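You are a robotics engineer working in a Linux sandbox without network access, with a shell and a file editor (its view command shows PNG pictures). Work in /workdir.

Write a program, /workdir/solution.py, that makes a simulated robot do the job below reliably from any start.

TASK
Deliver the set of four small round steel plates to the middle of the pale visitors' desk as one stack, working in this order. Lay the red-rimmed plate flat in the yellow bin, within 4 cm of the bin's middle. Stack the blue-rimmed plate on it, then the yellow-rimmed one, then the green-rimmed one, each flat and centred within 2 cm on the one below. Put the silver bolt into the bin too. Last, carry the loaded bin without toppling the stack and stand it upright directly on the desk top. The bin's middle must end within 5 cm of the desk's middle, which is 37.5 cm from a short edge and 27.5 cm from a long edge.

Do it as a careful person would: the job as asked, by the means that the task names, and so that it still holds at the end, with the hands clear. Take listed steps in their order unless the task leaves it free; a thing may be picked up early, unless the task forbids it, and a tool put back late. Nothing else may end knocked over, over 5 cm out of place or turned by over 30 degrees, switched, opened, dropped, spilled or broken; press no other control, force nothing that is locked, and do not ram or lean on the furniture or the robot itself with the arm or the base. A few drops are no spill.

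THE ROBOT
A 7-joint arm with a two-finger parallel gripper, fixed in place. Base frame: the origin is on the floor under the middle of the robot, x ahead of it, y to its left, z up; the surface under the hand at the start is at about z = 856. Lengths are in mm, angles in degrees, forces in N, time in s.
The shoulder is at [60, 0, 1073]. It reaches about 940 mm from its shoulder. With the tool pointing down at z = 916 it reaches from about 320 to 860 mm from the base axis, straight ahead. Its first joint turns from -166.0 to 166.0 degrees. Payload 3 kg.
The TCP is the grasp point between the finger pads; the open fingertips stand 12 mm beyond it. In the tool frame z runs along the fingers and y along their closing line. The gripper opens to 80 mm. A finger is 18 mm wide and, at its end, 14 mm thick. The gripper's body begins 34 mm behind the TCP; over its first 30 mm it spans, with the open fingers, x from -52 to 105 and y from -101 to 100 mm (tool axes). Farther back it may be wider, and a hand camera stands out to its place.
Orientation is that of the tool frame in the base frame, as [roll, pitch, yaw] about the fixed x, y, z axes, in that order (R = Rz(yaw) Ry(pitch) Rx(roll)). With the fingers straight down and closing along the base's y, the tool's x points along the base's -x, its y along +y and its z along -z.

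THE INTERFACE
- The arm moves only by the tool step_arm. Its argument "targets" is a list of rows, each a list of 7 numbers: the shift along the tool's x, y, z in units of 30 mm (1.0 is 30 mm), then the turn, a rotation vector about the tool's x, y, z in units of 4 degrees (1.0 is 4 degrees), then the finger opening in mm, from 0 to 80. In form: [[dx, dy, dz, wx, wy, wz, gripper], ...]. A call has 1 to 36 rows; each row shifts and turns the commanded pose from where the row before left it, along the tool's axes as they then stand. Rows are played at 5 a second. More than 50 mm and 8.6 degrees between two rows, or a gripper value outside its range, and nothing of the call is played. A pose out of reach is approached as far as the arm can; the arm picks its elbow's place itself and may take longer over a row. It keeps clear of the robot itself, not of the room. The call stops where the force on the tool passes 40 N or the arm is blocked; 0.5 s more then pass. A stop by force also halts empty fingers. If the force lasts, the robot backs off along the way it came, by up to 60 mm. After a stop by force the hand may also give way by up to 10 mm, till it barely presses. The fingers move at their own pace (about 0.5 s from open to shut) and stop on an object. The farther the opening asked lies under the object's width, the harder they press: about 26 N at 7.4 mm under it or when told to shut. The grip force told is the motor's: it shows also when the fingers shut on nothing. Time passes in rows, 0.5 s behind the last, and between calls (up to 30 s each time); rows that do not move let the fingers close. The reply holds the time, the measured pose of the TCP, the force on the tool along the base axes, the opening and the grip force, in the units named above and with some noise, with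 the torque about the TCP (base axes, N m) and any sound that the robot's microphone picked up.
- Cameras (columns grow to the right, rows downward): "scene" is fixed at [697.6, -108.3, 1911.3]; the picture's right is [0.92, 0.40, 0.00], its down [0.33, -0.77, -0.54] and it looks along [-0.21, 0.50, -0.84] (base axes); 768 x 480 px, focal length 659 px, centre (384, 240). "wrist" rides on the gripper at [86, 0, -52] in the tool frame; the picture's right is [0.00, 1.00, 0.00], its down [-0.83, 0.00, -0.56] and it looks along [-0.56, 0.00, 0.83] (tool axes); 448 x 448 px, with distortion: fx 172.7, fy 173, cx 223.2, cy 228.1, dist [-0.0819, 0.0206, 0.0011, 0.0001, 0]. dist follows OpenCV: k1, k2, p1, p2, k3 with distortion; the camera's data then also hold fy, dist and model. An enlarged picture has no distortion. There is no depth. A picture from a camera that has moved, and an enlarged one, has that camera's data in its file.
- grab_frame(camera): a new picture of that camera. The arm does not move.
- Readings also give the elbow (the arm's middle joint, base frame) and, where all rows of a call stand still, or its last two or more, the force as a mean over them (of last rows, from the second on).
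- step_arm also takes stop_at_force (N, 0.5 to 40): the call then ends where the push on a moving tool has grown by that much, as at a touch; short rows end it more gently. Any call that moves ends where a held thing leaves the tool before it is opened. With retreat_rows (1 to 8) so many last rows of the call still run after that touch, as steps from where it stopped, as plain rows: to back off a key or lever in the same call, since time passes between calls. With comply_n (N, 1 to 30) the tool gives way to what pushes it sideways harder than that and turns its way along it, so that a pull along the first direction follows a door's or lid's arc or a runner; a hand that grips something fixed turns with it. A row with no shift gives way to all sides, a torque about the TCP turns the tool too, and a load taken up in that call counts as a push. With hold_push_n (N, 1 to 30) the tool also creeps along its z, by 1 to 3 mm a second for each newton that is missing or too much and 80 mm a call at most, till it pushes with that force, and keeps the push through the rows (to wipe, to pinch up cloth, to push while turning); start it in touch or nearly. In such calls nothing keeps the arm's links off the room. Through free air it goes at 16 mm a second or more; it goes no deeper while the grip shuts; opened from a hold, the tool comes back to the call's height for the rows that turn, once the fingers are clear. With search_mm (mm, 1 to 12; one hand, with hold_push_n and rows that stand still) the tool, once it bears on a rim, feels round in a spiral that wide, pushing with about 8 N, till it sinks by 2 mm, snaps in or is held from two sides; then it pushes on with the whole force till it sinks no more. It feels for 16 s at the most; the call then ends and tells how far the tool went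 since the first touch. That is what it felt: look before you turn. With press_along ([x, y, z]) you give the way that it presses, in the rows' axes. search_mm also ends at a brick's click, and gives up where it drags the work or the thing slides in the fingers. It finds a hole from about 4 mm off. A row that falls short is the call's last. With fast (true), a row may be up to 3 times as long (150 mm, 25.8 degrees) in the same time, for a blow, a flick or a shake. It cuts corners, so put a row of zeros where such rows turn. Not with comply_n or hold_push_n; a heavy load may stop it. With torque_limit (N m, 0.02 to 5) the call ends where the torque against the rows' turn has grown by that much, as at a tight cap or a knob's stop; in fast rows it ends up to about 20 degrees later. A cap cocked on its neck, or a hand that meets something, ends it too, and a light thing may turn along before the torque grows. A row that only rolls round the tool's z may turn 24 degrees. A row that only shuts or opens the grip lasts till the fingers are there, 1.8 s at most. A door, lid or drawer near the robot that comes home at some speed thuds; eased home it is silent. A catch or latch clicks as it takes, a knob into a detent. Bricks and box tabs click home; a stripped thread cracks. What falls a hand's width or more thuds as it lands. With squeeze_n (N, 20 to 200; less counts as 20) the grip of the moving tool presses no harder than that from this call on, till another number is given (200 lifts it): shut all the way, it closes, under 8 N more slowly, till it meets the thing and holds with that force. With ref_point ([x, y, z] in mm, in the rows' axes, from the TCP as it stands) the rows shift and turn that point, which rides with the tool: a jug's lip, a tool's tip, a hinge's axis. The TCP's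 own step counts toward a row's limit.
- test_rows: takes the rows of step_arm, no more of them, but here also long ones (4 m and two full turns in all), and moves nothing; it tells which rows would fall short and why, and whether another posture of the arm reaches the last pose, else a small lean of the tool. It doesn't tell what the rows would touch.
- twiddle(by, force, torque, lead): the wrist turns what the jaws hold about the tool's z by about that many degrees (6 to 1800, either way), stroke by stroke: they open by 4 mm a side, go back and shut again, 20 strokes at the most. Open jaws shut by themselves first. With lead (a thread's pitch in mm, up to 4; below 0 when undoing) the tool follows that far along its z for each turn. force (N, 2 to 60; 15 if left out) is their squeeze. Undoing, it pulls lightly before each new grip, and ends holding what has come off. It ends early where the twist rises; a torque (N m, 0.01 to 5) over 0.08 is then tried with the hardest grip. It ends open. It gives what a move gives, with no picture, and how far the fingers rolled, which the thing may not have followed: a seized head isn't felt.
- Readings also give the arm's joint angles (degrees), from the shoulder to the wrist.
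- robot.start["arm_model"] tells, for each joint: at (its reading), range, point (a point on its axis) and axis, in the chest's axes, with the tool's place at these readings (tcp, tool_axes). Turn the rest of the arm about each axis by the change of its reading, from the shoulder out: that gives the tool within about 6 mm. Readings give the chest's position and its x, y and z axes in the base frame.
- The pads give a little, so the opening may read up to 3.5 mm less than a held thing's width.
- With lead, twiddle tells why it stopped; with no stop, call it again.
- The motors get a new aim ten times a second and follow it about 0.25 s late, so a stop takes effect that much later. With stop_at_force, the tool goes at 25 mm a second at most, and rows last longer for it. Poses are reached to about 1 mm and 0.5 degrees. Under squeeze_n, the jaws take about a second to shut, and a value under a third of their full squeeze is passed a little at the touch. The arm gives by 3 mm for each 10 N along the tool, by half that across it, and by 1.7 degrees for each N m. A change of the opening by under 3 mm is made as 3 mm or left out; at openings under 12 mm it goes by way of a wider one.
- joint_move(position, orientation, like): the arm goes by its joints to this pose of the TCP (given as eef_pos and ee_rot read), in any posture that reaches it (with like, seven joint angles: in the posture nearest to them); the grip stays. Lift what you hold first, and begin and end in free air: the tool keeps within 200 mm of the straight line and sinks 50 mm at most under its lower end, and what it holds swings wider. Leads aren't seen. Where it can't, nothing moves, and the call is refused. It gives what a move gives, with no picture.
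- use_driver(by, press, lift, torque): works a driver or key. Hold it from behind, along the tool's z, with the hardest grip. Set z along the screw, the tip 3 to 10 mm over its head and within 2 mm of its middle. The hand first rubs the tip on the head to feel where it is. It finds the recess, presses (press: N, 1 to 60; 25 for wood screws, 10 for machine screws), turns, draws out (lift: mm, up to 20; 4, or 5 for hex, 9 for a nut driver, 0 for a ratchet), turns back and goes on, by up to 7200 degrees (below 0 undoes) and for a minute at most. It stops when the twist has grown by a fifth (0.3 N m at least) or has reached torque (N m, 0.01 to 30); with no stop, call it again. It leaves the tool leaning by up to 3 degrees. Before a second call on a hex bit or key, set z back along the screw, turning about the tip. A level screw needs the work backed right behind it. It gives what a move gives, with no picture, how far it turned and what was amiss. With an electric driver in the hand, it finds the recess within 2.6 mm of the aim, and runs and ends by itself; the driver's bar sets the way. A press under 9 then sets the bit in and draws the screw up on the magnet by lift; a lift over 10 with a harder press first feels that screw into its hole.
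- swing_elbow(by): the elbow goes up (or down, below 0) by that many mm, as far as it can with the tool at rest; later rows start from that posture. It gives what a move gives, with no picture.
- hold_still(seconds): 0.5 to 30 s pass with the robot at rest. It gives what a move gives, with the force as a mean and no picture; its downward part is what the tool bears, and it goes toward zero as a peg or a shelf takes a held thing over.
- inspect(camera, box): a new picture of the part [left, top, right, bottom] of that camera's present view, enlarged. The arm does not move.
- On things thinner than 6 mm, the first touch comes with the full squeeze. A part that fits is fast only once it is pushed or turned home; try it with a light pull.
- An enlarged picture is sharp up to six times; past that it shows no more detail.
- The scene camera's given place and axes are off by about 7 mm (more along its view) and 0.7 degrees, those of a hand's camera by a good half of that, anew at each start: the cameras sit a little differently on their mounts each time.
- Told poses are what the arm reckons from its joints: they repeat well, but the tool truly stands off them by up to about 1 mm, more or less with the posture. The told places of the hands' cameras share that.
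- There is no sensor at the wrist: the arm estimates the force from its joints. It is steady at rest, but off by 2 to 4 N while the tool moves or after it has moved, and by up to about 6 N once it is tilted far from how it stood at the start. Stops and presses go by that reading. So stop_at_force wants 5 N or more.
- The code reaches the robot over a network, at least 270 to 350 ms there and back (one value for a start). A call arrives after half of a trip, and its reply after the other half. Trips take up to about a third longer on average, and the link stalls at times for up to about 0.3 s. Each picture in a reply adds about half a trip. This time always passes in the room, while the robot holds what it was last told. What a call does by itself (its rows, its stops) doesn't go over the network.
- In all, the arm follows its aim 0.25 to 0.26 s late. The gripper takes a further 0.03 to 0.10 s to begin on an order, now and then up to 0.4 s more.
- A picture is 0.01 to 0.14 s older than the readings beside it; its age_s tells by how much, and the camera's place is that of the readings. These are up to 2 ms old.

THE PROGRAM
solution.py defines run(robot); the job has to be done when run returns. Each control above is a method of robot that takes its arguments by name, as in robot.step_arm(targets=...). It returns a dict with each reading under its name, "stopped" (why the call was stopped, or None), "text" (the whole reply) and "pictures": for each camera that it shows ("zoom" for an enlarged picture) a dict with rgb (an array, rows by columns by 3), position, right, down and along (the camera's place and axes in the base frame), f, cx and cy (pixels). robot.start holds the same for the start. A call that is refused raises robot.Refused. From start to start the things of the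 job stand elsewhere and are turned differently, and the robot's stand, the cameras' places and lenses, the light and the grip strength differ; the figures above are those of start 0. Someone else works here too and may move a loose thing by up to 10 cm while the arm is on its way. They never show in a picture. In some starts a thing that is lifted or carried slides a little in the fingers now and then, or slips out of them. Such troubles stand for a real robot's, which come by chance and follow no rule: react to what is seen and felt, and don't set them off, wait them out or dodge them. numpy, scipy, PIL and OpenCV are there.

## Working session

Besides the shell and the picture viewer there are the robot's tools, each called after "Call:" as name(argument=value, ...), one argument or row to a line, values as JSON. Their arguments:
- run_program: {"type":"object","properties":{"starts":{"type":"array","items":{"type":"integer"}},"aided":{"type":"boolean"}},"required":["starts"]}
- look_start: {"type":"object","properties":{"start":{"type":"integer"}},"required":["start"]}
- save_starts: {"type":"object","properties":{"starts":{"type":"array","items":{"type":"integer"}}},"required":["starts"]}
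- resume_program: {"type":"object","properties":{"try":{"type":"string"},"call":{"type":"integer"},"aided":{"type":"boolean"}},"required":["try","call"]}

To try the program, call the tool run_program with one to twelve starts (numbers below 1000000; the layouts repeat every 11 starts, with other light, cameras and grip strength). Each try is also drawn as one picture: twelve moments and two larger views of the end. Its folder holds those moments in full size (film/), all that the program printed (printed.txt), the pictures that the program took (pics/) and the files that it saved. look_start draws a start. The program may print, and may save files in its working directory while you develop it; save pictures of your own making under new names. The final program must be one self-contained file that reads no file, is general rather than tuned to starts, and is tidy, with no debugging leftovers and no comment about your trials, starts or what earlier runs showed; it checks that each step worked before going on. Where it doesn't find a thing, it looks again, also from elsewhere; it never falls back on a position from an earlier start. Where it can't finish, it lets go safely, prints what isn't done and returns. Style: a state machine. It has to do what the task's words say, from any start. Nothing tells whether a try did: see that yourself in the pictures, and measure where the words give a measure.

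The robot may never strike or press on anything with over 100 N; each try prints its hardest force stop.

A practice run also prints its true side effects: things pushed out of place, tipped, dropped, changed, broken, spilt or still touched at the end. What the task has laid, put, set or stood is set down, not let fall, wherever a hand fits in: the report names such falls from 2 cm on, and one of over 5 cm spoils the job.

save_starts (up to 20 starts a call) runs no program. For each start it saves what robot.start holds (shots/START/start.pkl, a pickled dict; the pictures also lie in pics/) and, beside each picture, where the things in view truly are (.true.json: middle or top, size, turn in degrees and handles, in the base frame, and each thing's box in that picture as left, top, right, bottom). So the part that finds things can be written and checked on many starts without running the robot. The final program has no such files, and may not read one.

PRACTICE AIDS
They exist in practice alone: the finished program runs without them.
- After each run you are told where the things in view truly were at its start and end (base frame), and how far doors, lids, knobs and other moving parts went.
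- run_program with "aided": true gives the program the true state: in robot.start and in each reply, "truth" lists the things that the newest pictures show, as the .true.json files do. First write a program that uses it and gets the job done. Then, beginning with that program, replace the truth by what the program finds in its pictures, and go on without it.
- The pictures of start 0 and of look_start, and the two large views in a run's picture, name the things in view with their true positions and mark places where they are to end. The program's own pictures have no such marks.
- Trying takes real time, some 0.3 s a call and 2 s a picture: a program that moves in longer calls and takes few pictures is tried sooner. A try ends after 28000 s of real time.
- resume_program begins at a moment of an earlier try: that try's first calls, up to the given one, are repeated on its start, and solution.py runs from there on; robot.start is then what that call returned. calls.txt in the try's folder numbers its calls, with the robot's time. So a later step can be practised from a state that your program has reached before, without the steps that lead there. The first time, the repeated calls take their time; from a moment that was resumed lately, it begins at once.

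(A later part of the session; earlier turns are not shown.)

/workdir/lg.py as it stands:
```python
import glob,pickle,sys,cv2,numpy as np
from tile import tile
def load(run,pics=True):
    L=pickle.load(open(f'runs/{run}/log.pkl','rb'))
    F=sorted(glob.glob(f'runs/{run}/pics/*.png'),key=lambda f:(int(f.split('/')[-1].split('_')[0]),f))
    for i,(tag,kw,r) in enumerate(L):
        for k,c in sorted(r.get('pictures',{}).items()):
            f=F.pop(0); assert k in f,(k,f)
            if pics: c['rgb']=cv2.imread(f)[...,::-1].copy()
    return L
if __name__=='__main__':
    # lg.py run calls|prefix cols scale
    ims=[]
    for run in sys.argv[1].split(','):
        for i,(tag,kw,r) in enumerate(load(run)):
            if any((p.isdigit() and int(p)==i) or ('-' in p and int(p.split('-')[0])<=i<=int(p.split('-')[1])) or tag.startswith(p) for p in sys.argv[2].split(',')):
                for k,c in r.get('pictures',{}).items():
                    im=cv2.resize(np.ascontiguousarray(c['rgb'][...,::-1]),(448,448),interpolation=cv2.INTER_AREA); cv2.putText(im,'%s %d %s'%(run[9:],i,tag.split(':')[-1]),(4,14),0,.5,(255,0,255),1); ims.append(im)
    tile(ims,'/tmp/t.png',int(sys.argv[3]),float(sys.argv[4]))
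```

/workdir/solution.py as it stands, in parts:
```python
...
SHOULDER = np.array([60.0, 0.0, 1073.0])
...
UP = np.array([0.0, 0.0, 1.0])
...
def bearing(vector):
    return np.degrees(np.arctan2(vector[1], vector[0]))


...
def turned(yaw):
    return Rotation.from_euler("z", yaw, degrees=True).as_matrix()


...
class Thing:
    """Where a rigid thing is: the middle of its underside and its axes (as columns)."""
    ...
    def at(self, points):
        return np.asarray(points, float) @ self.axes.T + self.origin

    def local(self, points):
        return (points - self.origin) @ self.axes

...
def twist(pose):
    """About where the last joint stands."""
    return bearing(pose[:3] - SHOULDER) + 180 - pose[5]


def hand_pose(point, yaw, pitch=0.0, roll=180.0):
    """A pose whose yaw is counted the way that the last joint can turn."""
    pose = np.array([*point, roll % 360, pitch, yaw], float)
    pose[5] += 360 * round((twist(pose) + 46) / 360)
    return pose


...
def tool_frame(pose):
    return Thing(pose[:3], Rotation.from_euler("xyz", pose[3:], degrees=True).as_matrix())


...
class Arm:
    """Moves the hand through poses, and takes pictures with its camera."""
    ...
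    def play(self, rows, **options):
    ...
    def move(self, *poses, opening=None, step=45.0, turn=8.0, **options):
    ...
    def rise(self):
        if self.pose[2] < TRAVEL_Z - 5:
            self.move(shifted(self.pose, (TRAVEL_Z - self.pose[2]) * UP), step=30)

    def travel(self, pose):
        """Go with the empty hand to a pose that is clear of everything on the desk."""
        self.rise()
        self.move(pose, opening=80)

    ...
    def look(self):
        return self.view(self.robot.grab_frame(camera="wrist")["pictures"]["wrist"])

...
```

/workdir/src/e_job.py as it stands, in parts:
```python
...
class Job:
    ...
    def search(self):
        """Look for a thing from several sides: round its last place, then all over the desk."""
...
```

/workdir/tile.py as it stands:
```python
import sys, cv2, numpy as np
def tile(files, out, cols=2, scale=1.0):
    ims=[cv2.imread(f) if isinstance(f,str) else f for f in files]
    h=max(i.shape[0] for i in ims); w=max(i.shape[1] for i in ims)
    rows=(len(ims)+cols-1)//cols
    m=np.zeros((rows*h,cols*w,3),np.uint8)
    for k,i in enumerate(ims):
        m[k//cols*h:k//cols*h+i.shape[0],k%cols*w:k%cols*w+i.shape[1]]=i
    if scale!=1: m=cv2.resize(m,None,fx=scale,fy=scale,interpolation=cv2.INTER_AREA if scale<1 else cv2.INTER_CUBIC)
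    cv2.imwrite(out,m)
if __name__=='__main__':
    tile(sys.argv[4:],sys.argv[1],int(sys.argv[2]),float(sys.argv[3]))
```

```bash
cd /workdir && python - <<'E'
from replay import *
import re
L=load('013_start25',False)
for i,x in enumerate(L[:135]):
    if x[0].startswith('step'): print(i,x[0][9:].ljust(16),np.round(x[2]['eef_pos']),np.round(x[2]['ee_rot']),re.search(r'joint angles: (.*)',x[2]['text'])[1],re.search(r'elbow: (.*)',x[2]['text'])[1])
L=load('013_start1',False)
for i in range(113,120):
    if L[i][0].startswith('step'): print(i,np.round(L[i][1]['targets'],2).tolist()[-1],L[i][2]['text'][:150].replace('\n',' '),[t for t in L[i][2].get('truth',[]) if t['name']=='bolt'])
print(L[0][2].keys()); print(L[0][2]['arm_model'])
E
```

```text
1 survey_desk      [ 441.  467. 1196.] [ 180.   -0. -154.] [58.6, 7.6, -8.6, 90.6, 1.5, 81.8, 23.7] [134.1, 98.0, 1375.1]
3 survey_desk      [ 597.  399. 1157.] [-180.  -10.  -64.] [45.9, 22.6, -8.2, 75.3, -6.9, 84.5, -77.0] [205.0, 133.1, 1333.2]
5 survey_desk      [ 603.  546. 1115.] [180. -25.  -4.] [50.8, 32.5, -2.0, 71.2, -21.5, 62.7, -119.4] [214.1, 182.9, 1294.9]
7 survey_desk      [ 430.  585. 1176.] [180.  -0. 146.] [73.5, 28.2, -23.2, 65.8, 11.0, 87.8, 86.9] [153.2, 198.1, 1316.0]
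9 survey_desk      [ 577.  400. 1056.] [ 180.    0. -142.] [56.3, 20.4, -21.6, 94.8, 8.4, 66.3, -5.6] [186.0, 133.9, 1342.0]
12 inspect_desk     [ 696.  348. 1057.] [-180.    0.  135.] [51.5, 38.1, -33.6, 71.3, 20.4, 76.4, 64.0] [251.0, 166.1, 1279.0]
15 inspect_desk     [ 697.  298. 1055.] [ 180.    0. -135.] [41.1, 30.5, -21.2, 80.0, 11.2, 71.5, -26.0] [250.1, 126.9, 1305.9]
18 approach_red     [ 388.  355. 1056.] [180.   0. 134.] [61.9, -10.3, -14.1, 132.3, -3.2, 57.6, 95.5] [87.9, 10.1, 1397.9]
20 approach_red     [391. 355. 936.] [-180.   -0.  135.] [60.4, 1.4, -13.4, 139.2, 0.9, 39.5, 91.4] [120.0, 67.0, 1386.9]
22 approach_red     [391. 353. 890.] [180.   0. 134.] [65.6, 7.3, -18.3, 140.7, 4.1, 32.2, 89.5] [132.1, 97.0, 1375.9]
24 grip_red         [391. 355. 876.] [180.   0. 134.] [65.2, 9.5, -17.6, 140.6, 5.4, 30.3, 88.7] [137.1, 106.9, 1372.1]
25 grip_red         [391. 355. 876.] [-180.    0.  134.] [65.2, 9.6, -17.6, 140.4, 5.3, 30.8, 88.9] [137.2, 107.9, 1372.0]
26 carry_red        [722. 325. 913.] [180.  -0. 134.] [40.9, 45.5, -20.6, 76.7, 17.3, 60.6, 63.0] [291.0, 161.1, 1239.0]
27 set_down_red     [723. 325. 898.] [180.   0. 134.] [41.0, 46.6, -20.5, 77.2, 17.1, 59.1, 63.1] [291.9, 164.0, 1234.0]
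28 set_down_red     [723. 326. 897.] [-180.    0.  134.] [40.9, 47.0, -20.5, 76.5, 17.0, 59.8, 63.3] [293.1, 164.0, 1231.9]
29 inspect_red      [ 722.  325. 1056.] [-180.    0.  134.] [40.1, 39.3, -21.6, 65.7, 13.5, 77.7, 65.5] [278.0, 144.1, 1268.9]
30 inspect_red      [ 699.  350. 1056.] [180.   0. 135.] [44.7, 36.7, -23.5, 70.4, 14.2, 75.5, 67.0] [261.0, 152.0, 1280.9]
33 inspect_red      [ 697.  301. 1056.] [ 180.   -0. -136.] [32.5, 29.7, -9.5, 79.2, 4.9, 71.6, -21.9] [259.0, 111.0, 1307.1]
36 approach_blue    [ 482.  590. 1057.] [180.   0. 134.] [65.4, 34.9, -15.6, 71.6, 8.8, 74.6, 95.9] [182.9, 214.1, 1287.1]
38 approach_blue    [480. 592. 936.] [180.  -0. 135.] [64.7, 40.1, -13.5, 80.9, 10.4, 60.1, 94.5] [190.2, 231.0, 1263.2]
40 approach_blue    [482. 590. 890.] [-180.    0.  135.] [65.7, 43.9, -14.7, 81.8, 12.1, 55.8, 93.5] [193.1, 243.0, 1245.2]
42 grip_blue        [481. 589. 876.] [-180.    0.  135.] [65.6, 44.9, -14.5, 82.3, 12.3, 54.4, 93.4] [193.9, 246.1, 1240.9]
43 grip_blue        [481. 589. 876.] [-180.    0.  135.] [65.6, 44.9, -14.5, 82.3, 12.3, 54.4, 93.4] [193.9, 246.1, 1240.9]
44 carry_blue       [724. 326. 919.] [-180.   -0.  135.] [40.3, 45.5, -20.1, 75.6, 16.2, 61.7, 63.5] [292.1, 159.9, 1238.8]
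45 set_down_blue    [723. 325. 910.] [180.   0. 135.] [40.4, 45.8, -19.9, 76.6, 16.4, 60.4, 63.4] [291.9, 159.9, 1238.0]
46 set_down_blue    [723. 325. 910.] [180.   0. 135.] [40.4, 45.8, -19.9, 76.6, 16.4, 60.5, 63.4] [291.9, 159.9, 1238.0]
47 inspect_blue     [ 723.  324. 1055.] [-180.    0.  134.] [39.5, 39.0, -20.8, 66.1, 13.3, 77.2, 65.5] [278.1, 142.1, 1270.2]
48 inspect_blue     [ 698.  351. 1057.] [180.   0. 135.] [42.8, 36.3, -20.5, 70.3, 12.4, 75.5, 68.3] [263.1, 148.0, 1281.8]
51 inspect_blue     [ 698.  301. 1055.] [ 180.    0. -135.] [32.0, 29.7, -9.0, 79.3, 4.9, 71.4, -22.1] [260.0, 110.0, 1306.8]
54 approach_yellow  [ 497.  420. 1055.] [180.   0. 134.] [55.3, 10.8, -12.1, 107.2, 2.6, 62.0, 87.9] [153.0, 104.1, 1368.0]
56 approach_yellow  [498. 422. 937.] [180.  -0. 134.] [56.9, 19.8, -13.7, 113.5, 6.4, 47.3, 85.1] [175.9, 142.0, 1343.0]
58 approach_yellow  [498. 420. 889.] [180.  -0. 135.] [56.0, 24.4, -12.6, 114.6, 7.9, 41.8, 84.0] [188.9, 159.0, 1327.9]
60 recover_yellow   [ 498.  421. 1057.] [180.  -0. 135.] [56.4, 11.1, -13.4, 106.6, 3.0, 62.5, 87.3] [153.1, 105.8, 1368.1]
61 search_yellow    [ 466.  433. 1055.] [-180.    0.  159.] [56.5, 9.0, -9.9, 109.5, 1.2, 62.0, 67.0] [142.9, 99.8, 1371.8]
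64 search_yellow    [ 500.  386. 1056.] [180.   0. -86.] [44.4, 7.2, -3.4, 111.7, 0.9, 61.1, -53.5] [149.8, 81.0, 1376.0]
67 search_yellow    [ 530.  438. 1056.] [-180.   -0.   29.] [39.9, 16.9, 3.5, 98.3, -1.2, 64.6, -165.2] [187.8, 113.1, 1350.9]
70 search_yellow    [ 467.  374. 1056.] [180.   0. 154.] [48.8, 1.6, -6.2, 119.0, 0.0, 59.3, 69.0] [125.9, 62.2, 1386.9]
73 search_yellow    [ 500.  324. 1056.] [180.   0. -91.] [42.3, 0.7, -6.0, 119.9, 0.6, 59.6, -53.4] [129.9, 50.9, 1387.9]
76 search_yellow    [ 531.  373. 1056.] [180.  -0.  24.] [37.1, 9.8, 1.5, 108.2, -0.9, 62.0, -165.1] [166.2, 83.0, 1370.0]
79 inspect_yellow   [ 699.  351. 1054.] [180.  -0. 134.] [50.7, 39.1, -33.2, 70.0, 21.1, 76.8, 64.3] [254.9, 167.1, 1275.0]
82 inspect_yellow   [ 698.  302. 1057.] [-180.    0. -135.] [41.0, 30.9, -20.9, 79.0, 11.0, 72.1, -25.3] [252.1, 128.0, 1305.0]
85 approach_yellow  [ 499.  358. 1055.] [180.   0. 134.] [64.1, 4.4, -25.4, 116.0, 2.0, 59.9, 83.5] [135.1, 73.1, 1382.0]
87 approach_yellow  [500. 361. 936.] [-180.    0.  135.] [65.8, 15.2, -27.1, 122.1, 9.7, 44.9, 77.7] [157.1, 125.0, 1359.1]
89 approach_yellow  [500. 359. 889.] [180.  -0. 135.] [63.8, 20.1, -24.7, 123.4, 14.0, 38.9, 74.9] [170.0, 145.1, 1343.8]
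91 grip_yellow      [500. 359. 875.] [-180.    0.  135.] [63.5, 21.9, -24.2, 123.1, 14.3, 37.9, 74.8] [174.0, 153.0, 1338.0]
92 grip_yellow      [500. 359. 875.] [-180.    0.  135.] [63.5, 22.0, -24.2, 123.1, 14.3, 37.9, 74.8] [174.0, 153.0, 1338.0]
93 carry_yellow     [477. 225. 898.] [-180.    0.  135.] [59.5, 5.3, -30.7, 142.2, 4.8, 33.4, 70.3] [147.0, 64.7, 1381.1]
94 recover_yellow   [477. 225. 898.] [-180.    0.  135.] [59.5, 5.3, -30.7, 142.3, 4.7, 33.5, 70.4] [147.0, 64.7, 1381.1]
95 recover_yellow   [ 476.  225. 1056.] [-180.    0.  134.] [57.0, -13.1, -27.5, 133.8, -7.2, 58.3, 79.4] [92.0, -20.9, 1397.0]
96 search_yellow    [ 449.  246. 1056.] [180.   0. 144.] [60.9, -15.9, -27.4, 136.5, -8.6, 57.7, 75.4] [85.2, -33.1, 1396.8]
99 search_yellow    [ 470.  191. 1056.] [ 180.   -0. -102.] [74.9, -22.5, -47.1, 136.9, -18.5, 60.6, -38.7] [100.1, -82.1, 1385.8]
102 search_yellow    [ 511.  233. 1055.] [180.  -0.  14.] [106.8, -24.5, -73.8, 126.8, -27.0, 62.7, -146.2] [168.0, -81.9, 1369.9]
105 search_yellow    [ 457.  309. 1056.] [180.  -0. 149.] [77.3, -8.5, -38.4, 128.4, -5.8, 58.4, 73.6] [114.0, 6.0, 1395.1]
108 search_yellow    [ 484.  258. 1057.] [180.  -0. -95.] [90.1, -14.2, -56.3, 129.3, -13.8, 59.7, -42.9] [128.9, -32.9, 1391.0]
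111 search_yellow    [ 520.  303. 1057.] [180.   0.  19.] [131.7, -12.0, -95.0, 118.7, -13.9, 61.0, -156.0] [170.1, -0.0, 1381.0]
114 inspect_yellow   [ 686.  345. 1057.] [180.  -0. 153.] [163.6, -66.4, -92.2, 72.1, -66.7, 94.7, 83.1] [361.8, -2.9, 1197.1]
115 search_yellow    [ 456.  309. 1056.] [-180.    0.  150.] [133.5, -64.6, -73.4, 123.4, -60.0, 88.8, 110.9] [306.8, -145.0, 1230.1]
118 search_yellow    [ 483.  257. 1056.] [180.   0. -96.] [132.0, -81.7, -68.1, 123.6, -70.6, 103.0, -4.5] [322.9, -177.9, 1149.1]
121 search_yellow    [ 520.  303. 1056.] [180.   0.  19.] [141.8, -79.1, -71.8, 112.5, -72.5, 102.6, -121.4] [349.1, -127.0, 1158.1]
124 search_yellow    [ 456.  308. 1056.] [180.   0. 149.] [127.0, -47.3, -75.6, 125.5, -47.7, 75.6, 103.4] [255.0, -126.0, 1302.1]
127 search_yellow    [ 483.  256. 1055.] [180.   0. -95.] [127.3, -70.1, -71.6, 124.5, -63.1, 92.8, -8.9] [297.1, -182.0, 1204.9]
130 search_yellow    [ 520.  302. 1057.] [-180.    0.   19.] [141.9, -80.2, -71.2, 112.5, -72.9, 103.4, -121.0] [350.1, -128.0, 1152.9]
133 inspect_yellow   [ 684.  346. 1057.] [180.   0. 154.] [163.6, -67.0, -91.3, 72.5, -68.1, 95.4, 83.3] [363.0, -3.1, 1195.0]
134 search_yellow    [ 456.  308. 1056.] [180.  -0. 150.] [133.9, -66.0, -73.0, 123.3, -60.8, 89.9, 111.2] [310.0, -146.0, 1223.0]
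115 [-0.0, 0.0, 0.61, -0.0, 0.0, -0.0, 52.0] time: 203.3 eef_pos: [517.9, 518.6, 890.8] ee_rot: [-179.9, 0.2, -131.6] force: [-0.5, -0.2, 1.9] torque: [0.02, -0.06, 0.06] finger_gap: 51.9 grasp_f [{'name': 'bolt', 'centre': [517.0, 519.0, 865.0], 'size': [58.0, 20.0, 17.0], 'yaw': -133.0, 'tilt': 0, 'foot_top_z': [856.0, 873.0]}]
116 [0.0, 0.0, 0.12, -0.0, 0.01, 0.01, 52.0] time: 205.3 eef_pos: [517.5, 518.0, 869.9] ee_rot: [-179.9, 0.1, -131.6] force: [0.4, 1.2, 2.5] torque: [-0.01, 0.06, -0.08] finger_gap: 51.9 grasp_fo [{'name': 'bolt', 'centre': [517.0, 519.0, 865.0], 'size': [58.0, 20.0, 17.0], 'yaw': -133.0, 'tilt': 0, 'foot_top_z': [856.0, 873.0]}]
117 [0.0, 0.0, 0.0, 0.0, 0.0, 0.0, 0.0] time: 206.4 eef_pos: [518.0, 516.9, 869.5] ee_rot: [-179.9, -0.3, -131.7] force: [1.2, -0.3, 1.2] mean force: [-0.06, 0.11, 5.1] torque: [0.03, 0.11,  [{'name': 'bolt', 'centre': [517.0, 519.0, 865.0], 'size': [58.0, 20.0, 17.0], 'yaw': -133.0, 'tilt': 0, 'foot_top_z': [856.0, 873.0]}]
118 [0.0, 0.0, 0.0, 0.0, 0.0, 0.0, 40.7] time: 207.7 eef_pos: [518.2, 517.0, 869.8] ee_rot: [-179.9, -0.2, -131.7] force: [1.3, -0.4, 1.3] mean force: [1.18, -0.3, 1.22] torque: [0.04, 0.12,  [{'name': 'bolt', 'centre': [517.0, 519.0, 865.0], 'size': [58.0, 20.0, 17.0], 'yaw': -133.0, 'tilt': 0, 'foot_top_z': [856.0, 873.0]}]
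119 [0.0, -0.0, -0.89, 0.0, 0.0, 0.0, 40.7] time: 210.1 eef_pos: [518.1, 517.5, 1056.7] ee_rot: [180.0, -0.2, -131.7] force: [0.5, 1.2, -1.0] torque: [-0.15, -0.05, -0.17] finger_gap: 40.6 grasp [{'name': 'bolt', 'centre': [517.0, 519.0, 865.0], 'size': [58.0, 20.0, 17.0], 'yaw': -133.0, 'tilt': 0, 'foot_top_z': [856.0, 873.0]}]
dict_keys(['stopped', 'text', 'time', 'eef_pos', 'ee_rot', 'force', 'torque', 'finger_gap', 'grasp_force', 'joint angles', 'elbow', 'chest position', 'chest axes', 'truth', 'pictures', 'arm_model'])
{'at': [51.39, -26.97, 3.01, 128.31, 1.31, 78.64, 53.72], 'range': [[-164.0, 164.0], [-99.0, 99.0], [-164.0, 164.0], [6.0, 174.0], [-164.0, 164.0], [-33.0, 179.0], [-209.0, 119.0]], 'point': [[60.0, 0.0, 0.0], [60.0, 0.0, 0.0], [-29.4, -112.0, 281.6], [13.0, -51.9, 319.0], [243.3, 266.2, 324.2], [243.3, 266.2, 324.2], [295.4, 337.1, 217.1]], 'axis': [[0.0, 0.0, 1.0], [-0.7815, 0.6239, 0.0], [-0.283, -0.3544, 0.8912], [-0.8096, 0.5865, -0.0238], [0.579, 0.7912, -0.1971], [-0.8072, 0.5903, -0.0014], [0.001, -0.001, -1.0]], 'slides': [False, False, False, False, False, False, False], 'tcp': [295.5, 337.0, 117.1], 'tool_axes': [[-1.0, -0.0018, -0.001], [-0.0018, 1.0, -0.001], [0.001, -0.001, -1.0]]}
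```

```bash
cd /workdir && python - <<'E'
from replay import *
import re,glob
for run in sorted(glob.glob('runs/013*')):
    L=load(run[5:],False); S=[(x[0],x[2]) for x in L if x[0].startswith('step')]
    q=np.array([r['joint angles'] for t,r in S]); e=np.array([r['elbow'] for t,r in S])
    print(run[9:],'q3',q[:,2].min(),q[:,2].max(),'q1max',q[:,0].max(),'elbow',e[:,2].min(),'|',[(r['eef_pos'][2],r['ee_rot'][1],r['force'][2],r['finger_gap']) for t,r in S if t=='step_arm:grip_bolt'])
print(load('013_start1',False)[117][2]['text'])
E
grep -n "" runs/013_start1/calls.txt | sed -n 112,122p | cut -c1-200
```

```text
start1 q3 -23.1 67.1 q1max 72.0 elbow 1085.9 | [(873.4, -32.0, 0.4, 52.0), (873.3, -32.0, -0.1, 8.3), (869.9, 0.1, 2.5, 51.9), (869.5, -0.3, 1.2, 28.7), (869.9, 0.1, 1.3, 51.7), (869.9, 0.1, 1.0, 8.3)]
start10 q3 -22.1 23.7 q1max 58.1 elbow 1211.0 | [(869.2, -0.4, -0.4, 52.1), (869.5, -0.4, -0.3, 8.7)]
start15 q3 -15.7 41.7 q1max 60.7 elbow 1161.2 | [(871.5, -14.8, 1.6, 52.0), (871.8, -14.8, 1.4, 8.5), (870.3, 0.1, 2.7, 52.0), (870.4, 0.1, 2.7, 8.6)]
start16 q3 6.3 70.8 q1max 39.2 elbow 1178.9 | [(870.1, 0.0, 0.1, 52.1), (870.1, 0.0, 0.0, 8.4)]
start17 q3 -86.3 -7.5 q1max 129.7 elbow 1149.2 | [(871.4, 14.7, 2.8, 52.0), (871.5, 14.7, 2.8, 8.6), (872.2, 14.8, -0.3, 52.0), (872.3, 14.8, -0.9, 8.5), (868.7, 0.1, 1.7, 51.6), (869.0, 0.1, 1.9, 8.6)]
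start18 q3 -41.0 11.4 q1max 83.0 elbow 1256.0 | [(869.8, -0.1, 0.7, 52.0), (869.7, 0.1, 0.6, 8.3)]
start19 q3 -31.1 21.5 q1max 65.1 elbow 1123.1 | [(872.6, -37.9, 3.1, 52.1), (872.9, -37.9, 3.5, 8.4), (869.4, 0.1, 1.0, 51.4), (869.3, 0.1, 0.9, 8.4)]
start20 q3 10.0 92.7 q1max 48.7 elbow 1171.0 | [(869.5, 0.0, 1.7, 52.0), (869.3, 0.0, 1.5, 8.6), (870.1, 0.2, -0.2, 51.6), (870.3, 0.2, -0.2, 8.4)]
start21 q3 -8.1 39.3 q1max 54.3 elbow 1259.8 | [(869.9, 0.0, -0.5, 51.8), (869.9, 0.0, -0.6, 8.2)]
start22 q3 -35.2 14.6 q1max 74.9 elbow 1217.8 | [(869.7, 0.0, 0.2, 51.7), (869.9, 0.0, 0.3, 8.6)]
start25 q3 -95.0 3.5 q1max 163.9 elbow 1143.9 | []
start8 q3 -44.7 53.7 q1max 58.3 elbow 1167.9 | []
time: 206.4
eef_pos: [518.0, 516.9, 869.5]
ee_rot: [-179.9, -0.3, -131.7]
force: [1.2, -0.3, 1.2]
mean force: [-0.06, 0.11, 5.1]
torque: [0.03, 0.11, -0.01]
finger_gap: 28.7
grasp_force: 0.1
joint angles: [22.2, 43.7, 31.8, 91.9, -27.4, 52.7, 15.6]
elbow: [292.0, 142.1, 1253.1]
joints allow a turn about the tool's z of: [140.0, -240.0]
chest position: [-0.2, 0.1, 1073.0]
chest axes: [[1.0, 0.0, 0.0], [0.0, 1.0, 0.0], [0.0, 0.0, 1.0]]
stops so far: 1, the hardest at 40 N
stopped in row 1: the force on the tool passed its limit at 40 N (the readings are from after the stop); the commanded pose is now the measured one
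112:112 199.1 s step_arm
113:113 199.5 s grab_frame
114:114 200.0 s inspect
115:115 203.3 s step_arm
116:116 205.3 s step_arm
117:117 206.4 s step_arm
118:118 207.7 s step_arm
119:119 210.1 s step_arm
120:120 212.8 s step_arm
121:121 213.2 s grab_frame
122:122 213.8 s inspect
```

View /workdir/runs/013_start8/film.png

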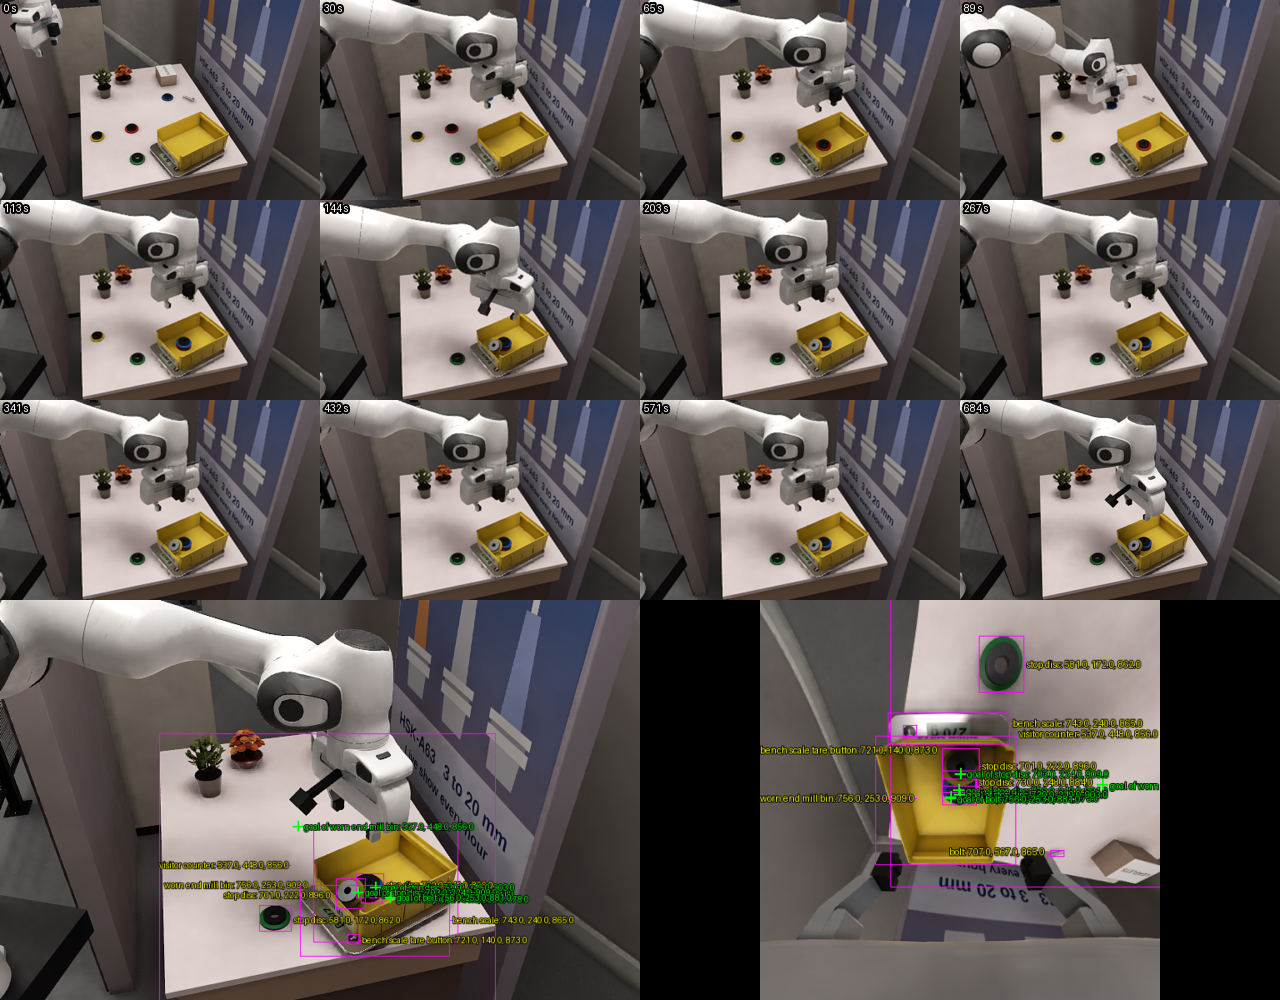

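```bash
cd /workdir && grep -n -m1 -A12 "TROUBLE" runs/013_start8/notes.txt | cut -c1-170; grep -n -A32 "carry_bin" runs/013_start20/notes.txt | cut -c1-150; python - <<'E'
from replay import *
L=load('013_start8',False); print([t for t in L[-1][2]['truth'] if 'disc' in t['name']])
L=load('013_start20',False); print([t for t in L[-3][2]['truth'] if 'disc' in t['name'] or 'bin' in t['name']])
E
```

```text
70:  TROUBLE stopped in row 19: the held thing left the tool; the commanded pose is now the measured one at [726, 246, 935, 180, 0, 135]
71- 135.0 call 81 recover yellow pose [726, 246, 935, 180, 0, 135] gap 0.0
72- 137.8 call 83 search yellow pose [726, 245, 1056, 180, 0, 135] gap 12.2
73-    fit_plate ('yellow', 3, ([702.9, 225.3, 891.7], -4, 34.4), 77)
74-    fit_plate ('yellow', 3, ([731.4, 251.7, 893.9], -3, 23.6), 64)
75-    fit_plate ('yellow', 3, ([700.2, 136.0, 899.2], 0, 6.2), 27)
76-    fit_plate ('yellow', 3, ([703.2, 224.5, 891.3], -2, 32.3), 99)
77- 167.4 call 101 inspect yellow pose [738, 227, 1056, 180, 0, 364] gap 80.0
78-    fit_bin (2, ([756.9, 253.0, 873.2], 45, 1.0), 817)
79-    fit_plate ('red', 2, ([730.4, 248.4, 879.0], 135, 0.0), 2)
80-    fit_plate ('blue', 2, ([729.9, 248.9, 891.0], 135, 0.0), 51)
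81- 179.5 call 107 decide yellow pose [705, 223, 1056, 180, 0, 225] gap 80.0
82- 179.5 call 107 approach yellow pose [705, 223, 1056, 180, 0, 225] gap 80.0
130: 321.3 call 176 carry_bin bin pose [666, 390, 931, 181, 0, 225] gap 3.0
131-  TROUBLE stopped in row 11: the held thing left the tool; the commanded pose is now the measured one at [591, 462, 951, 180, 0, 224]
132- 326.6 call 178 recover bin pose [591, 462, 951, 180, 0, 224] gap 0.0
133- 329.5 call 180 survey bin pose [590, 463, 1056, 180, 0, 224] gap 12.0
134-    fit_bin (4, ([670.7, 408.9, 873.4], 45, 15.6), 1587)
135-    fit_bin (4, ([668.3, 413.1, 884.1], 127, 2.2), 299)
136-    fit_bin (4, ([670.8, 408.9, 873.5], -135, 15.8), 1236)
137-    fit_bin (4, ([655.5, 419.0, 872.8], -61, 4.1), 266)
138- 346.3 call 188 inspect bin pose [396, 624, 1176, 180, 0, 146] gap 80.0
139-    fit_bin (2, ([670.2, 407.9, 874.1], 45, 15.4), 901)
140-    fit_plate ('red', 2, ([626.7, 417.5, 873.6], 135, 15.4), 16)
141-    fit_plate ('blue', 2, ([624.9, 410.9, 885.3], 135, 15.4), 8)
142-    fit_plate ('yellow', 2, ([637.6, 405.0, 897.1], 135, 15.4), 4)
143-    fit_plate ('green', 2, ([626.1, 422.0, 908.7], 135, 15.4), 7)
144-    fit_plate ('green', 2, ([613.7, 430.7, 903.3], 137, 11.9), 94)
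145-    fit_bolt None
146- 355.2 call 196 decide bin pose [618, 378, 1055, 180, 0, 225] gap 80.0
147- 355.2 call 196 search green pose [618, 378, 1055, 180, 0, 225] gap 80.0
148-    fit_plate ('green', 3, ([614.2, 430.3, 902.2], 1, 17.1), 130)
149-    fit_plate ('green', 3, ([615.5, 461.7, 864.1], -2, 22.4), 32)
150-    fit_plate ('green', 3, ([582.8, 426.8, 851.6], 0, 2.9), 31)
151-    fit_plate ('green', 3, ([614.0, 431.0, 903.0], 1, 17.0), 132)
152- 388.8 call 214 inspect green pose [646, 444, 1056, 180, 0, 383] gap 80.0
153-    fit_bin (2, ([670.3, 408.1, 873.8], 45, 15.5), 921)
154-    fit_plate ('red', 2, ([626.9, 417.6, 873.2], 135, 15.5), 17)
155-    fit_plate ('blue', 2, ([639.7, 404.3, 885.0], 135, 15.5), 1)
156-    fit_plate ('yellow', 2, ([636.8, 404.0, 896.8], 135, 15.5), 4)
157- 401.3 call 220 decide green pose [617, 378, 1057, 180, 0, 226] gap 80.0
158- 401.3 call 220 search bolt pose [617, 378, 1057, 180, 0, 226] gap 80.0
159-    bolt_guesses [[322.0, 600.0, 856.0]]
160-    fit_bolt None
161-    fit_bolt None
162-    bolt_guesses [[671.0, 491.0, 878.0], [582.0, 400.0, 878.0], [676.0, 239.0, 878.0], [817.0, 326.0, 878.0]]
[{'name': 'stop disc', 'centre': [730.0, 248.0, 884.0], 'size': [54.0, 54.0, 12.0], 'yaw': -83.0, 'tilt': 0, 'foot_top_z': [878.0, 890.0]}, {'name': 'stop disc', 'centre': [730.0, 249.0, 896.0], 'size': [54.0, 54.0, 12.0], 'yaw': -148.0, 'tilt': 0, 'foot_top_z': [890.0, 902.0]}, {'name': 'stop disc', 'centre': [701.0, 222.0, 896.0], 'size': [54.0, 54.0, 12.0], 'yaw': -27.0, 'tilt': 32, 'foot_top_z': [873.0, 920.0]}, {'name': 'stop disc', 'centre': [581.0, 172.0, 862.0], 'size': [54.0, 54.0, 12.0], 'yaw': -78.0, 'tilt': 0, 'foot_top_z': [856.0, 868.0]}]
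[{'name': 'stop disc', 'centre': [625.0, 420.0, 875.0], 'size': [54.0, 54.0, 12.0], 'yaw': -114.0, 'tilt': 15, 'foot_top_z': [860.0, 889.0]}, {'name': 'mill bin', 'top': [668.0, 409.0, 878.0], 'size': [136.0, 186.0], 'yaw': -45.0}, {'name': 'stop disc', 'centre': [622.0, 423.0, 886.0], 'size': [54.0, 54.0, 12.0], 'yaw': 101.0, 'tilt': 15, 'foot_top_z': [870.0, 901.0]}, {'name': 'stop disc', 'centre': [617.0, 430.0, 896.0], 'size': [54.0, 54.0, 12.0], 'yaw': 29.0, 'tilt': 15, 'foot_top_z': [881.0, 910.0]}, {'name': 'stop disc', 'centre': [613.0, 432.0, 907.0], 'size': [54.0, 54.0, 12.0], 'yaw': 66.0, 'tilt': 15, 'foot_top_z': [892.0, 922.0]}, {'name': 'worn end mill bin', 'centre': [662.0, 415.0, 908.0], 'size': [150.0, 200.0, 70.0], 'yaw': -45.0, 'tilt': 15, 'foot_top_z': [855.0, 962.0], 'handles': [[593.0, 347.0, 908.0]]}]
```

View /workdir/runs/013_start20/film.png

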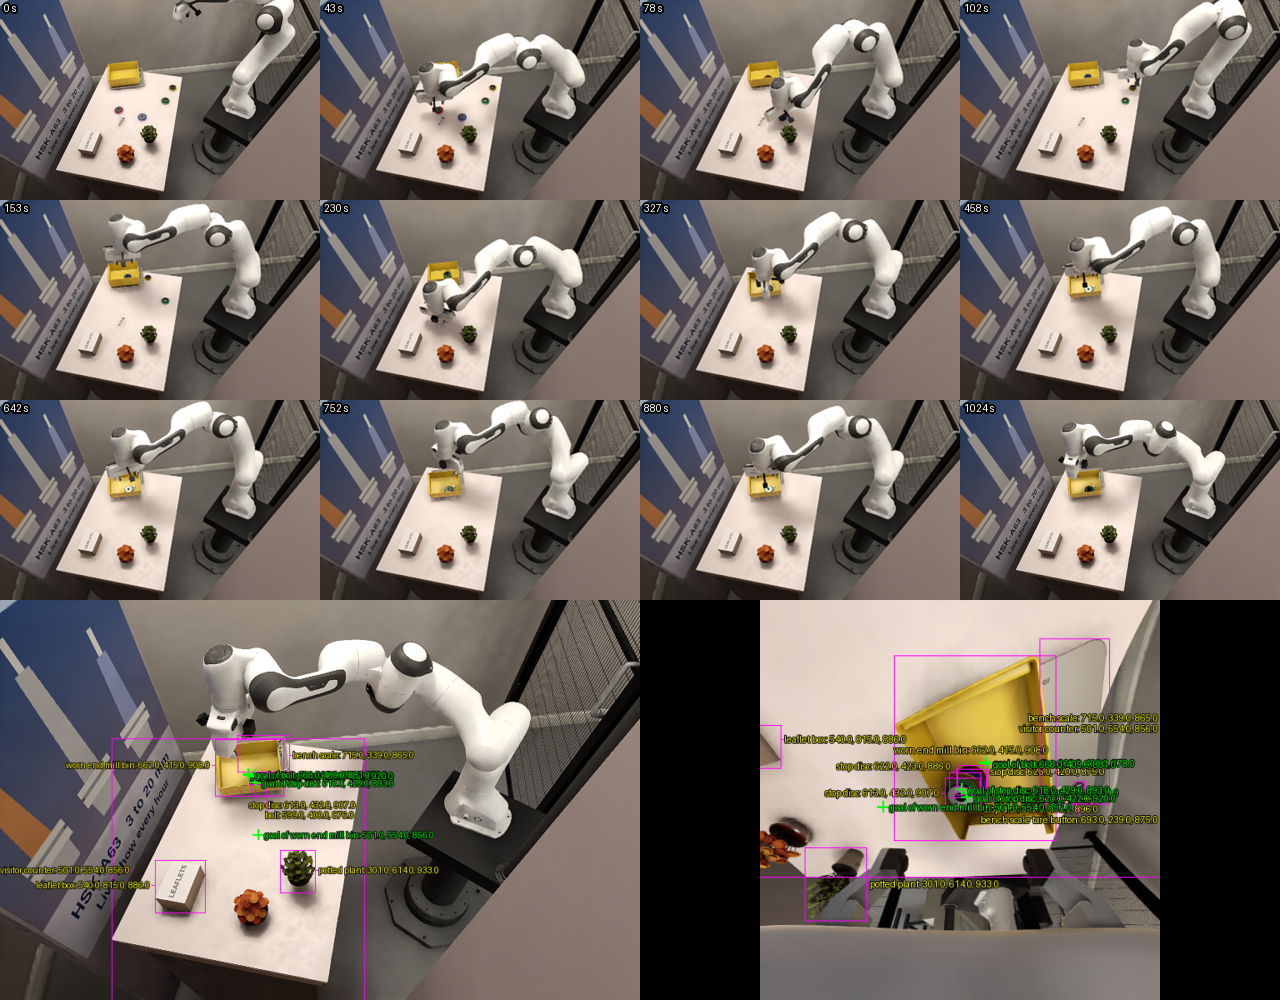

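```bash
cd /workdir && cat > exp_lib.py <<'E'

def T(robot, tag='', pic=True):
    r = robot.grab_frame(camera='scene')
    b = [t for t in r['truth'] if t['name'] == 'worn end mill bin'][0]
    tray = Thing(np.array(b['centre'], float) - 35 * UP, turned(b['yaw'] + 90))
    P = [(tray.local(np.array(t['centre'], float)).round().tolist(), t['tilt']) for t in r['truth'] if t['name'] in ('stop disc', 'bolt')]
    print(tag, 'bin', b['centre'], b['yaw'], b['tilt'], [p for p in P if max(abs(p[0][0]), abs(p[0][1])) < 110])
    return tray, P
E
cat > exp1.py <<'E'
def run(robot):
    arm = Arm(robot); tray, P = T(robot, 'start')
    p = [p for p in P if p[1] > 10][0][0]
    pose = lambda x, y, z: hand_pose(tray.at([x, y, z + 12]), tray.yaw + 90)
    arm.move(pose(p[0], p[1], 70), opening=0)
    try: arm.move(pose(p[0], p[1], 15), step=3, stop_at_force=6)
    except Touched: pass
    z = tray.local(arm.pose[:3])[2] - 12
    print('touch', z, arm.reading['force']); T(robot, 'touched'); arm.look()
    for y in (-5, -20, -32):
        here = tray.local(arm.pose[:3])
        arm.play([[*(tool_frame(arm.pose).local(tray.at([here[0], y, here[2]])) / 30 / 5 * [1, 1, 0]), 0, 0, 0, 0]] * 5, hold_push_n=5)
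        print(tray.local(arm.pose[:3]).round(1), arm.reading['force']); T(robot, 'drag')
    here = tray.local(arm.pose[:3])
    arm.play([[*(tool_frame(arm.pose).local(tray.at([-42, -34, here[2]])) / 30 / 8 * [1, 1, 0]), 0, 0, 0, 0]] * 8, hold_push_n=5)
    print(tray.local(arm.pose[:3]).round(1), arm.reading['force']); T(robot, 'drag')
    arm.rise(); arm.look()
E
cat src/*.py exp_lib.py exp1.py > solution.py; sed -n 80,86p runs/013_start8/calls.txt; grep -h "fit_plate" runs/013_start{10,15,16,18,21,22}/notes.txt | awk '$3=="2,"{print $NF}' | tr -d ')' | sort -n | tr '\n' ' '
```

```text
80 129.6 s step_arm
81 135.0 s step_arm
82 136.0 s step_arm
83 137.8 s step_arm
84 139.4 s step_arm
85 139.7 s grab_frame
86 140.2 s inspect
3 10 10 10 11 11 12 13 13 14 15 15 15 15 15 15 15 16 16 16 16 16 17 17 17 17 18 18 19 19 19 19 19 19 20 20 20 20 21 21 21 21 21 21 21 22 23 23 23 23 23 23 23 23 24 24 24 24 24 24 24 24 24 24 24 25 25 26 27 27 28 28 81 83 87 87 87 89 89 90 90 90 91 91 119 120 122 122 123 123 124 126 126 126 127 128 128 128 128 129 129 129 129 129 130 130 130 131 131 131 131 131 131 131 132 132 132 132 132 132 132 132 133 133 133 133 133 133 134 134 134 134 135 135 135 135 136 136 136 136 136 136 137 137 
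```

Call:
resume_program(
  try="013_start8",
  call=83,
  aided=true,
)

```text
start 8: the program ran to its end; ended at 157 s after 15 calls; force stops 0; side effects: none; picture: runs/014_start8/film.png
truly, at the start (base frame, mm): stop disc middle [515.0, 320.0, 862.0], turned -85.0 degrees; mill bin top [756.0, 253.0, 879.0], turned -45.0 degrees; stop disc middle [612.0, 561.0, 862.0], turned -145.0 degrees; stop disc middle [401.0, 248.0, 862.0], turned -24.0 degrees; stop disc middle [581.0, 172.0, 862.0], turned -78.0 degrees; bolt middle [707.0, 567.0, 865.0], turned 153.0 degrees; worn end mill bin middle [756.0, 253.0, 910.0], turned -45.0 degrees; visitor counter top [537.0, 448.0, 856.0], turned -64.0 degrees; potted plant middle [329.0, 515.0, 933.0], turned -45.0 degrees
truly, at the end (base frame, mm): stop disc middle [736.0, 251.0, 884.0], turned -80.0 degrees; mill bin top [763.0, 257.0, 878.0], turned -43.0 degrees; stop disc middle [738.0, 253.0, 896.0], turned -145.0 degrees; stop disc middle [708.0, 213.0, 892.0], turned -20.0 degrees; stop disc middle [581.0, 172.0, 862.0], turned -78.0 degrees; worn end mill bin middle [763.0, 257.0, 909.0], turned -43.0 degrees; visitor counter top [537.0, 448.0, 856.0], turned -64.0 degrees; bench scale tare button middle [721.0, 140.0, 875.0], slid to -0.0 (shut 0.0, open 2.0); bench scale middle [743.0, 240.0, 865.0], turned -45.0 degrees
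truly, parts that move: bench scale tare button slides from 0 (shut) to 2 (open) mm: 0.2 at the start, -0 to 2 on the way, -0 at the end
start bin [756.0, 253.0, 909.0] -45.0 0 [([-22.0, 15.0, 10.0], 0), ([-21.0, 16.0, 22.0], 0), ([-61.0, 17.0, 22.0], 32)]
touch 37.10000000000002 [-0.4, 0.3, 1.2]
touched bin [756.0, 253.0, 909.0] -45.0 0 [([-22.0, 15.0, 10.0], 0), ([-21.0, 16.0, 22.0], 0), ([-61.0, 17.0, 22.0], 32)]
[-62.2  -4.9  42.5] [-0.3, 2.0, 0.9]
drag bin [756.0, 253.0, 909.0] -45.0 0 [([-22.0, 15.0, 10.0], 0), ([-21.0, 15.0, 22.0], 0), ([-68.0, 13.0, 19.0], 21)]
[-62.1 -19.9  37.5] [-1.9, 3.1, -0.2]
drag bin [756.0, 253.0, 909.0] -45.0 0 [([-21.0, 15.0, 22.0], 0), ([-69.0, 10.0, 19.0], 20)]
[-62.3 -31.9  28.4] [-2.5, 1.5, 0.1]
drag bin [756.0, 253.0, 909.0] -45.0 0 [([-21.0, 15.0, 22.0], 0), ([-69.0, 10.0, 19.0], 20)]
[-41.6 -34.9  24.1] [-1.4, -0.4, 5.3]
drag bin [762.0, 257.0, 909.0] -43.0 0 [([-19.0, 15.0, 22.0], 0), ([-69.0, 9.0, 18.0], 21)]
```

```bash
cd /workdir && cat > exp1.py <<'E'
def run(robot):
    arm = Arm(robot); tray, P = T(robot, 'start')
    p = [p for p in P if p[1] > 10][0][0]
    pose = lambda x, y, z: hand_pose(tray.at([x, y, z + 12]), tray.yaw + 90)
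    arm.move(pose(p[0] - 6, p[1], 70), opening=0)
    try: arm.move(pose(p[0] - 6, p[1], 15), step=3, stop_at_force=6)
    except Touched: pass
    z = tray.local(arm.pose[:3])[2] - 12
    print('touch', z, arm.reading['force'])
    arm.play([[0] * 7] * 6, hold_push_n=10); print(tray.local(arm.pose[:3]).round(1) - [0, 0, 12], arm.reading['force']); T(robot, 'pressed')
    for x, y in ((-66, 0), (-66, -15), (-62, -30), (-42, -30)):
        here = tray.local(arm.pose[:3])
        arm.play([[*(tool_frame(arm.pose).local(tray.at([x, y, here[2]])) / 30 / 8 * [1, 1, 0]), 0, 0, 0, 0]] * 8, hold_push_n=10)
        print(tray.local(arm.pose[:3]).round(1) - [0, 0, 12], arm.reading['force']); T(robot, 'drag'); arm.look()
    arm.rise(); arm.look()
E
cat src/*.py exp_lib.py exp1.py > solution.py
```

```text
(no output)
```

Call:
resume_program(
  try="013_start8",
  call=83,
  aided=true,
)

```text
start 8: the program ran to its end; ended at 163 s after 19 calls; force stops 0; side effects: none; picture: runs/015_start8/film.png
truly, at the start (base frame, mm): stop disc middle [515.0, 320.0, 862.0], turned -85.0 degrees; mill bin top [756.0, 253.0, 879.0], turned -45.0 degrees; stop disc middle [612.0, 561.0, 862.0], turned -145.0 degrees; stop disc middle [401.0, 248.0, 862.0], turned -24.0 degrees; stop disc middle [581.0, 172.0, 862.0], turned -78.0 degrees; bolt middle [707.0, 567.0, 865.0], turned 153.0 degrees; worn end mill bin middle [756.0, 253.0, 910.0], turned -45.0 degrees; visitor counter top [537.0, 448.0, 856.0], turned -64.0 degrees; potted plant middle [329.0, 515.0, 933.0], turned -45.0 degrees
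truly, at the end (base frame, mm): stop disc middle [739.0, 264.0, 884.0], turned -76.0 degrees; mill bin top [758.0, 253.0, 878.0], turned -44.0 degrees; stop disc middle [750.0, 265.0, 896.0], turned -140.0 degrees; stop disc middle [747.0, 213.0, 884.0], turned -19.0 degrees; stop disc middle [581.0, 172.0, 862.0], turned -78.0 degrees; worn end mill bin middle [758.0, 253.0, 909.0], turned -44.0 degrees; visitor counter top [537.0, 448.0, 856.0], turned -64.0 degrees; bench scale middle [743.0, 240.0, 865.0], turned -45.0 degrees; bench scale tare button middle [721.0, 140.0, 875.0], slid to -0.0 (shut 0.0, open 2.0)
truly, parts that move: bench scale tare button slides from 0 (shut) to 2 (open) mm: 1.8 at the start, -0 to 2 on the way, -0 at the end
start bin [756.0, 253.0, 909.0] -45.0 0 [([-22.0, 15.0, 10.0], 0), ([-21.0, 16.0, 22.0], 0), ([-61.0, 17.0, 22.0], 32)]
touch 34.200000000000045 [-0.7, 0.1, 0.0]
[-66.2  16.4  33.8] [-2.2, -0.3, 10.9]
pressed bin [756.0, 253.0, 909.0] -45.0 0 [([-22.0, 15.0, 10.0], 0), ([-21.0, 15.0, 22.0], 0), ([-60.0, 16.0, 22.0], 32)]
[-65.5   1.8  27.8] [-5.0, 3.1, 9.6]
drag bin [757.0, 253.0, 909.0] -45.0 0 [([-18.0, 15.0, 10.0], 0), ([-11.0, 9.0, 22.0], 0), ([-61.0, 6.0, 18.0], 20)]
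[-66.  -15.3  19. ] [-3.3, 3.2, 9.5]
drag bin [757.0, 253.0, 909.0] -44.0 0 [([-17.0, 14.0, 10.0], 0), ([-10.0, 6.0, 22.0], 0), ([-60.0, -5.0, 13.0], 6)]
[-63.6 -31.3  15.7] [-1.7, 1.0, 4.5]
drag bin [758.0, 253.0, 909.0] -44.0 0 [([-16.0, 14.0, 10.0], 0), ([-8.0, 5.0, 22.0], 0), ([-58.0, -20.0, 10.0], 0)]
[-41.9 -31.3  15.9] [-0.1, -1.4, 8.5]
drag bin [758.0, 253.0, 909.0] -44.0 0 [([-5.0, 21.0, 10.0], 0), ([3.0, 14.0, 22.0], 0), ([-36.0, -20.0, 10.0], 0)]
```

```bash
cd /workdir && cat > exp2.py <<'E'
def run(robot):
    arm = Arm(robot); show = lambda r: print(r['time'], r['eef_pos'], r['joint angles'], r['elbow'], r['stopped'], r['text'].split('chest axes')[1][70:200])
    show(robot.start)
    show(robot.swing_elbow(by=200))
    r = robot.start; q = list(r['joint angles']); q[0] = bearing(arm.pose[:3] - SHOULDER); q[2] = q[4] = 0; q[6] = twist(arm.pose)
    arm.reading = robot.joint_move(position=r['eef_pos'], orientation=r['ee_rot'], like=[float(x) for x in q]); show(arm.reading)
    arm.travel(hand_pose([698, 350, 1056], 135)); show(arm.reading)
    show(robot.swing_elbow(by=200))
E
cat src/*.py exp_lib.py exp2.py > solution.py
```

```text
(no output)
```

Call:
resume_program(
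  try="013_start25",
  call=111,
  aided=true,
)

```text
start 25: the program ran to its end; ended at 204 s after 4 calls; force stops 0; side effects: none; picture: runs/016_start25/film.png
truly, at the start (base frame, mm): stop disc middle [391.0, 353.0, 862.0], turned -22.0 degrees; mill bin top [750.0, 329.0, 879.0], turned -45.0 degrees; stop disc middle [482.0, 589.0, 862.0], turned 117.0 degrees; stop disc middle [499.0, 419.0, 862.0], turned -17.0 degrees; stop disc middle [464.0, 173.0, 862.0], turned -36.0 degrees; bolt middle [605.0, 419.0, 865.0], turned -131.0 degrees; worn end mill bin middle [751.0, 329.0, 910.0], turned -45.0 degrees; visitor counter top [537.0, 519.0, 856.0], turned -64.0 degrees; potted plant middle [323.0, 592.0, 933.0], turned -45.0 degrees; bowl of dried flowers middle [367.0, 729.0, 911.0], turned -45.0 degrees
truly, at the end (base frame, mm): stop disc middle [724.0, 324.0, 884.0], turned -23.0 degrees; mill bin top [750.0, 329.0, 878.0], turned -45.0 degrees; stop disc middle [723.0, 325.0, 896.0], turned 111.0 degrees; stop disc middle [488.0, 290.0, 862.0], turned -17.0 degrees; stop disc middle [464.0, 173.0, 862.0], turned -36.0 degrees; bolt middle [605.0, 419.0, 865.0], turned -131.0 degrees; worn end mill bin middle [750.0, 329.0, 909.0], turned -45.0 degrees; bench scale middle [737.0, 316.0, 865.0], turned -45.0 degrees; bench scale tare button middle [716.0, 216.0, 874.0], slid to 1.4 (shut 0.0, open 2.0)
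truly, parts that move: bench scale tare button slides from 0 (shut) to 2 (open) mm: 0.2 at the start, 0.2 to 1.4 on the way, 1.4 at the end
189.9 [519.6, 302.8, 1056.7] [131.7, -12.0, -95.0, 118.7, -13.9, 61.0, -156.0] [170.1, -0.0, 1381.1] None 
191.2 [520.1, 302.3, 1056.5] [138.9, -5.3, -104.2, 119.0, -6.0, 59.9, -161.4] [150.0, 28.2, 1386.1] None 
195.3 [520.0, 302.8, 1056.5] [38.4, 1.3, -5.1, 119.3, 0.0, 59.3, -165.9] [134.1, 50.0, 1387.1] None 
202.3 [697.6, 350.6, 1056.1] [44.4, 36.7, -23.0, 70.2, 13.9, 75.9, 67.3] [260.9, 151.8, 1281.1] None 
203.4 [697.6, 350.3, 1055.7] [44.4, 36.7, -22.9, 70.3, 13.8, 75.8, 67.0] [260.9, 151.8, 1281.1] None
```

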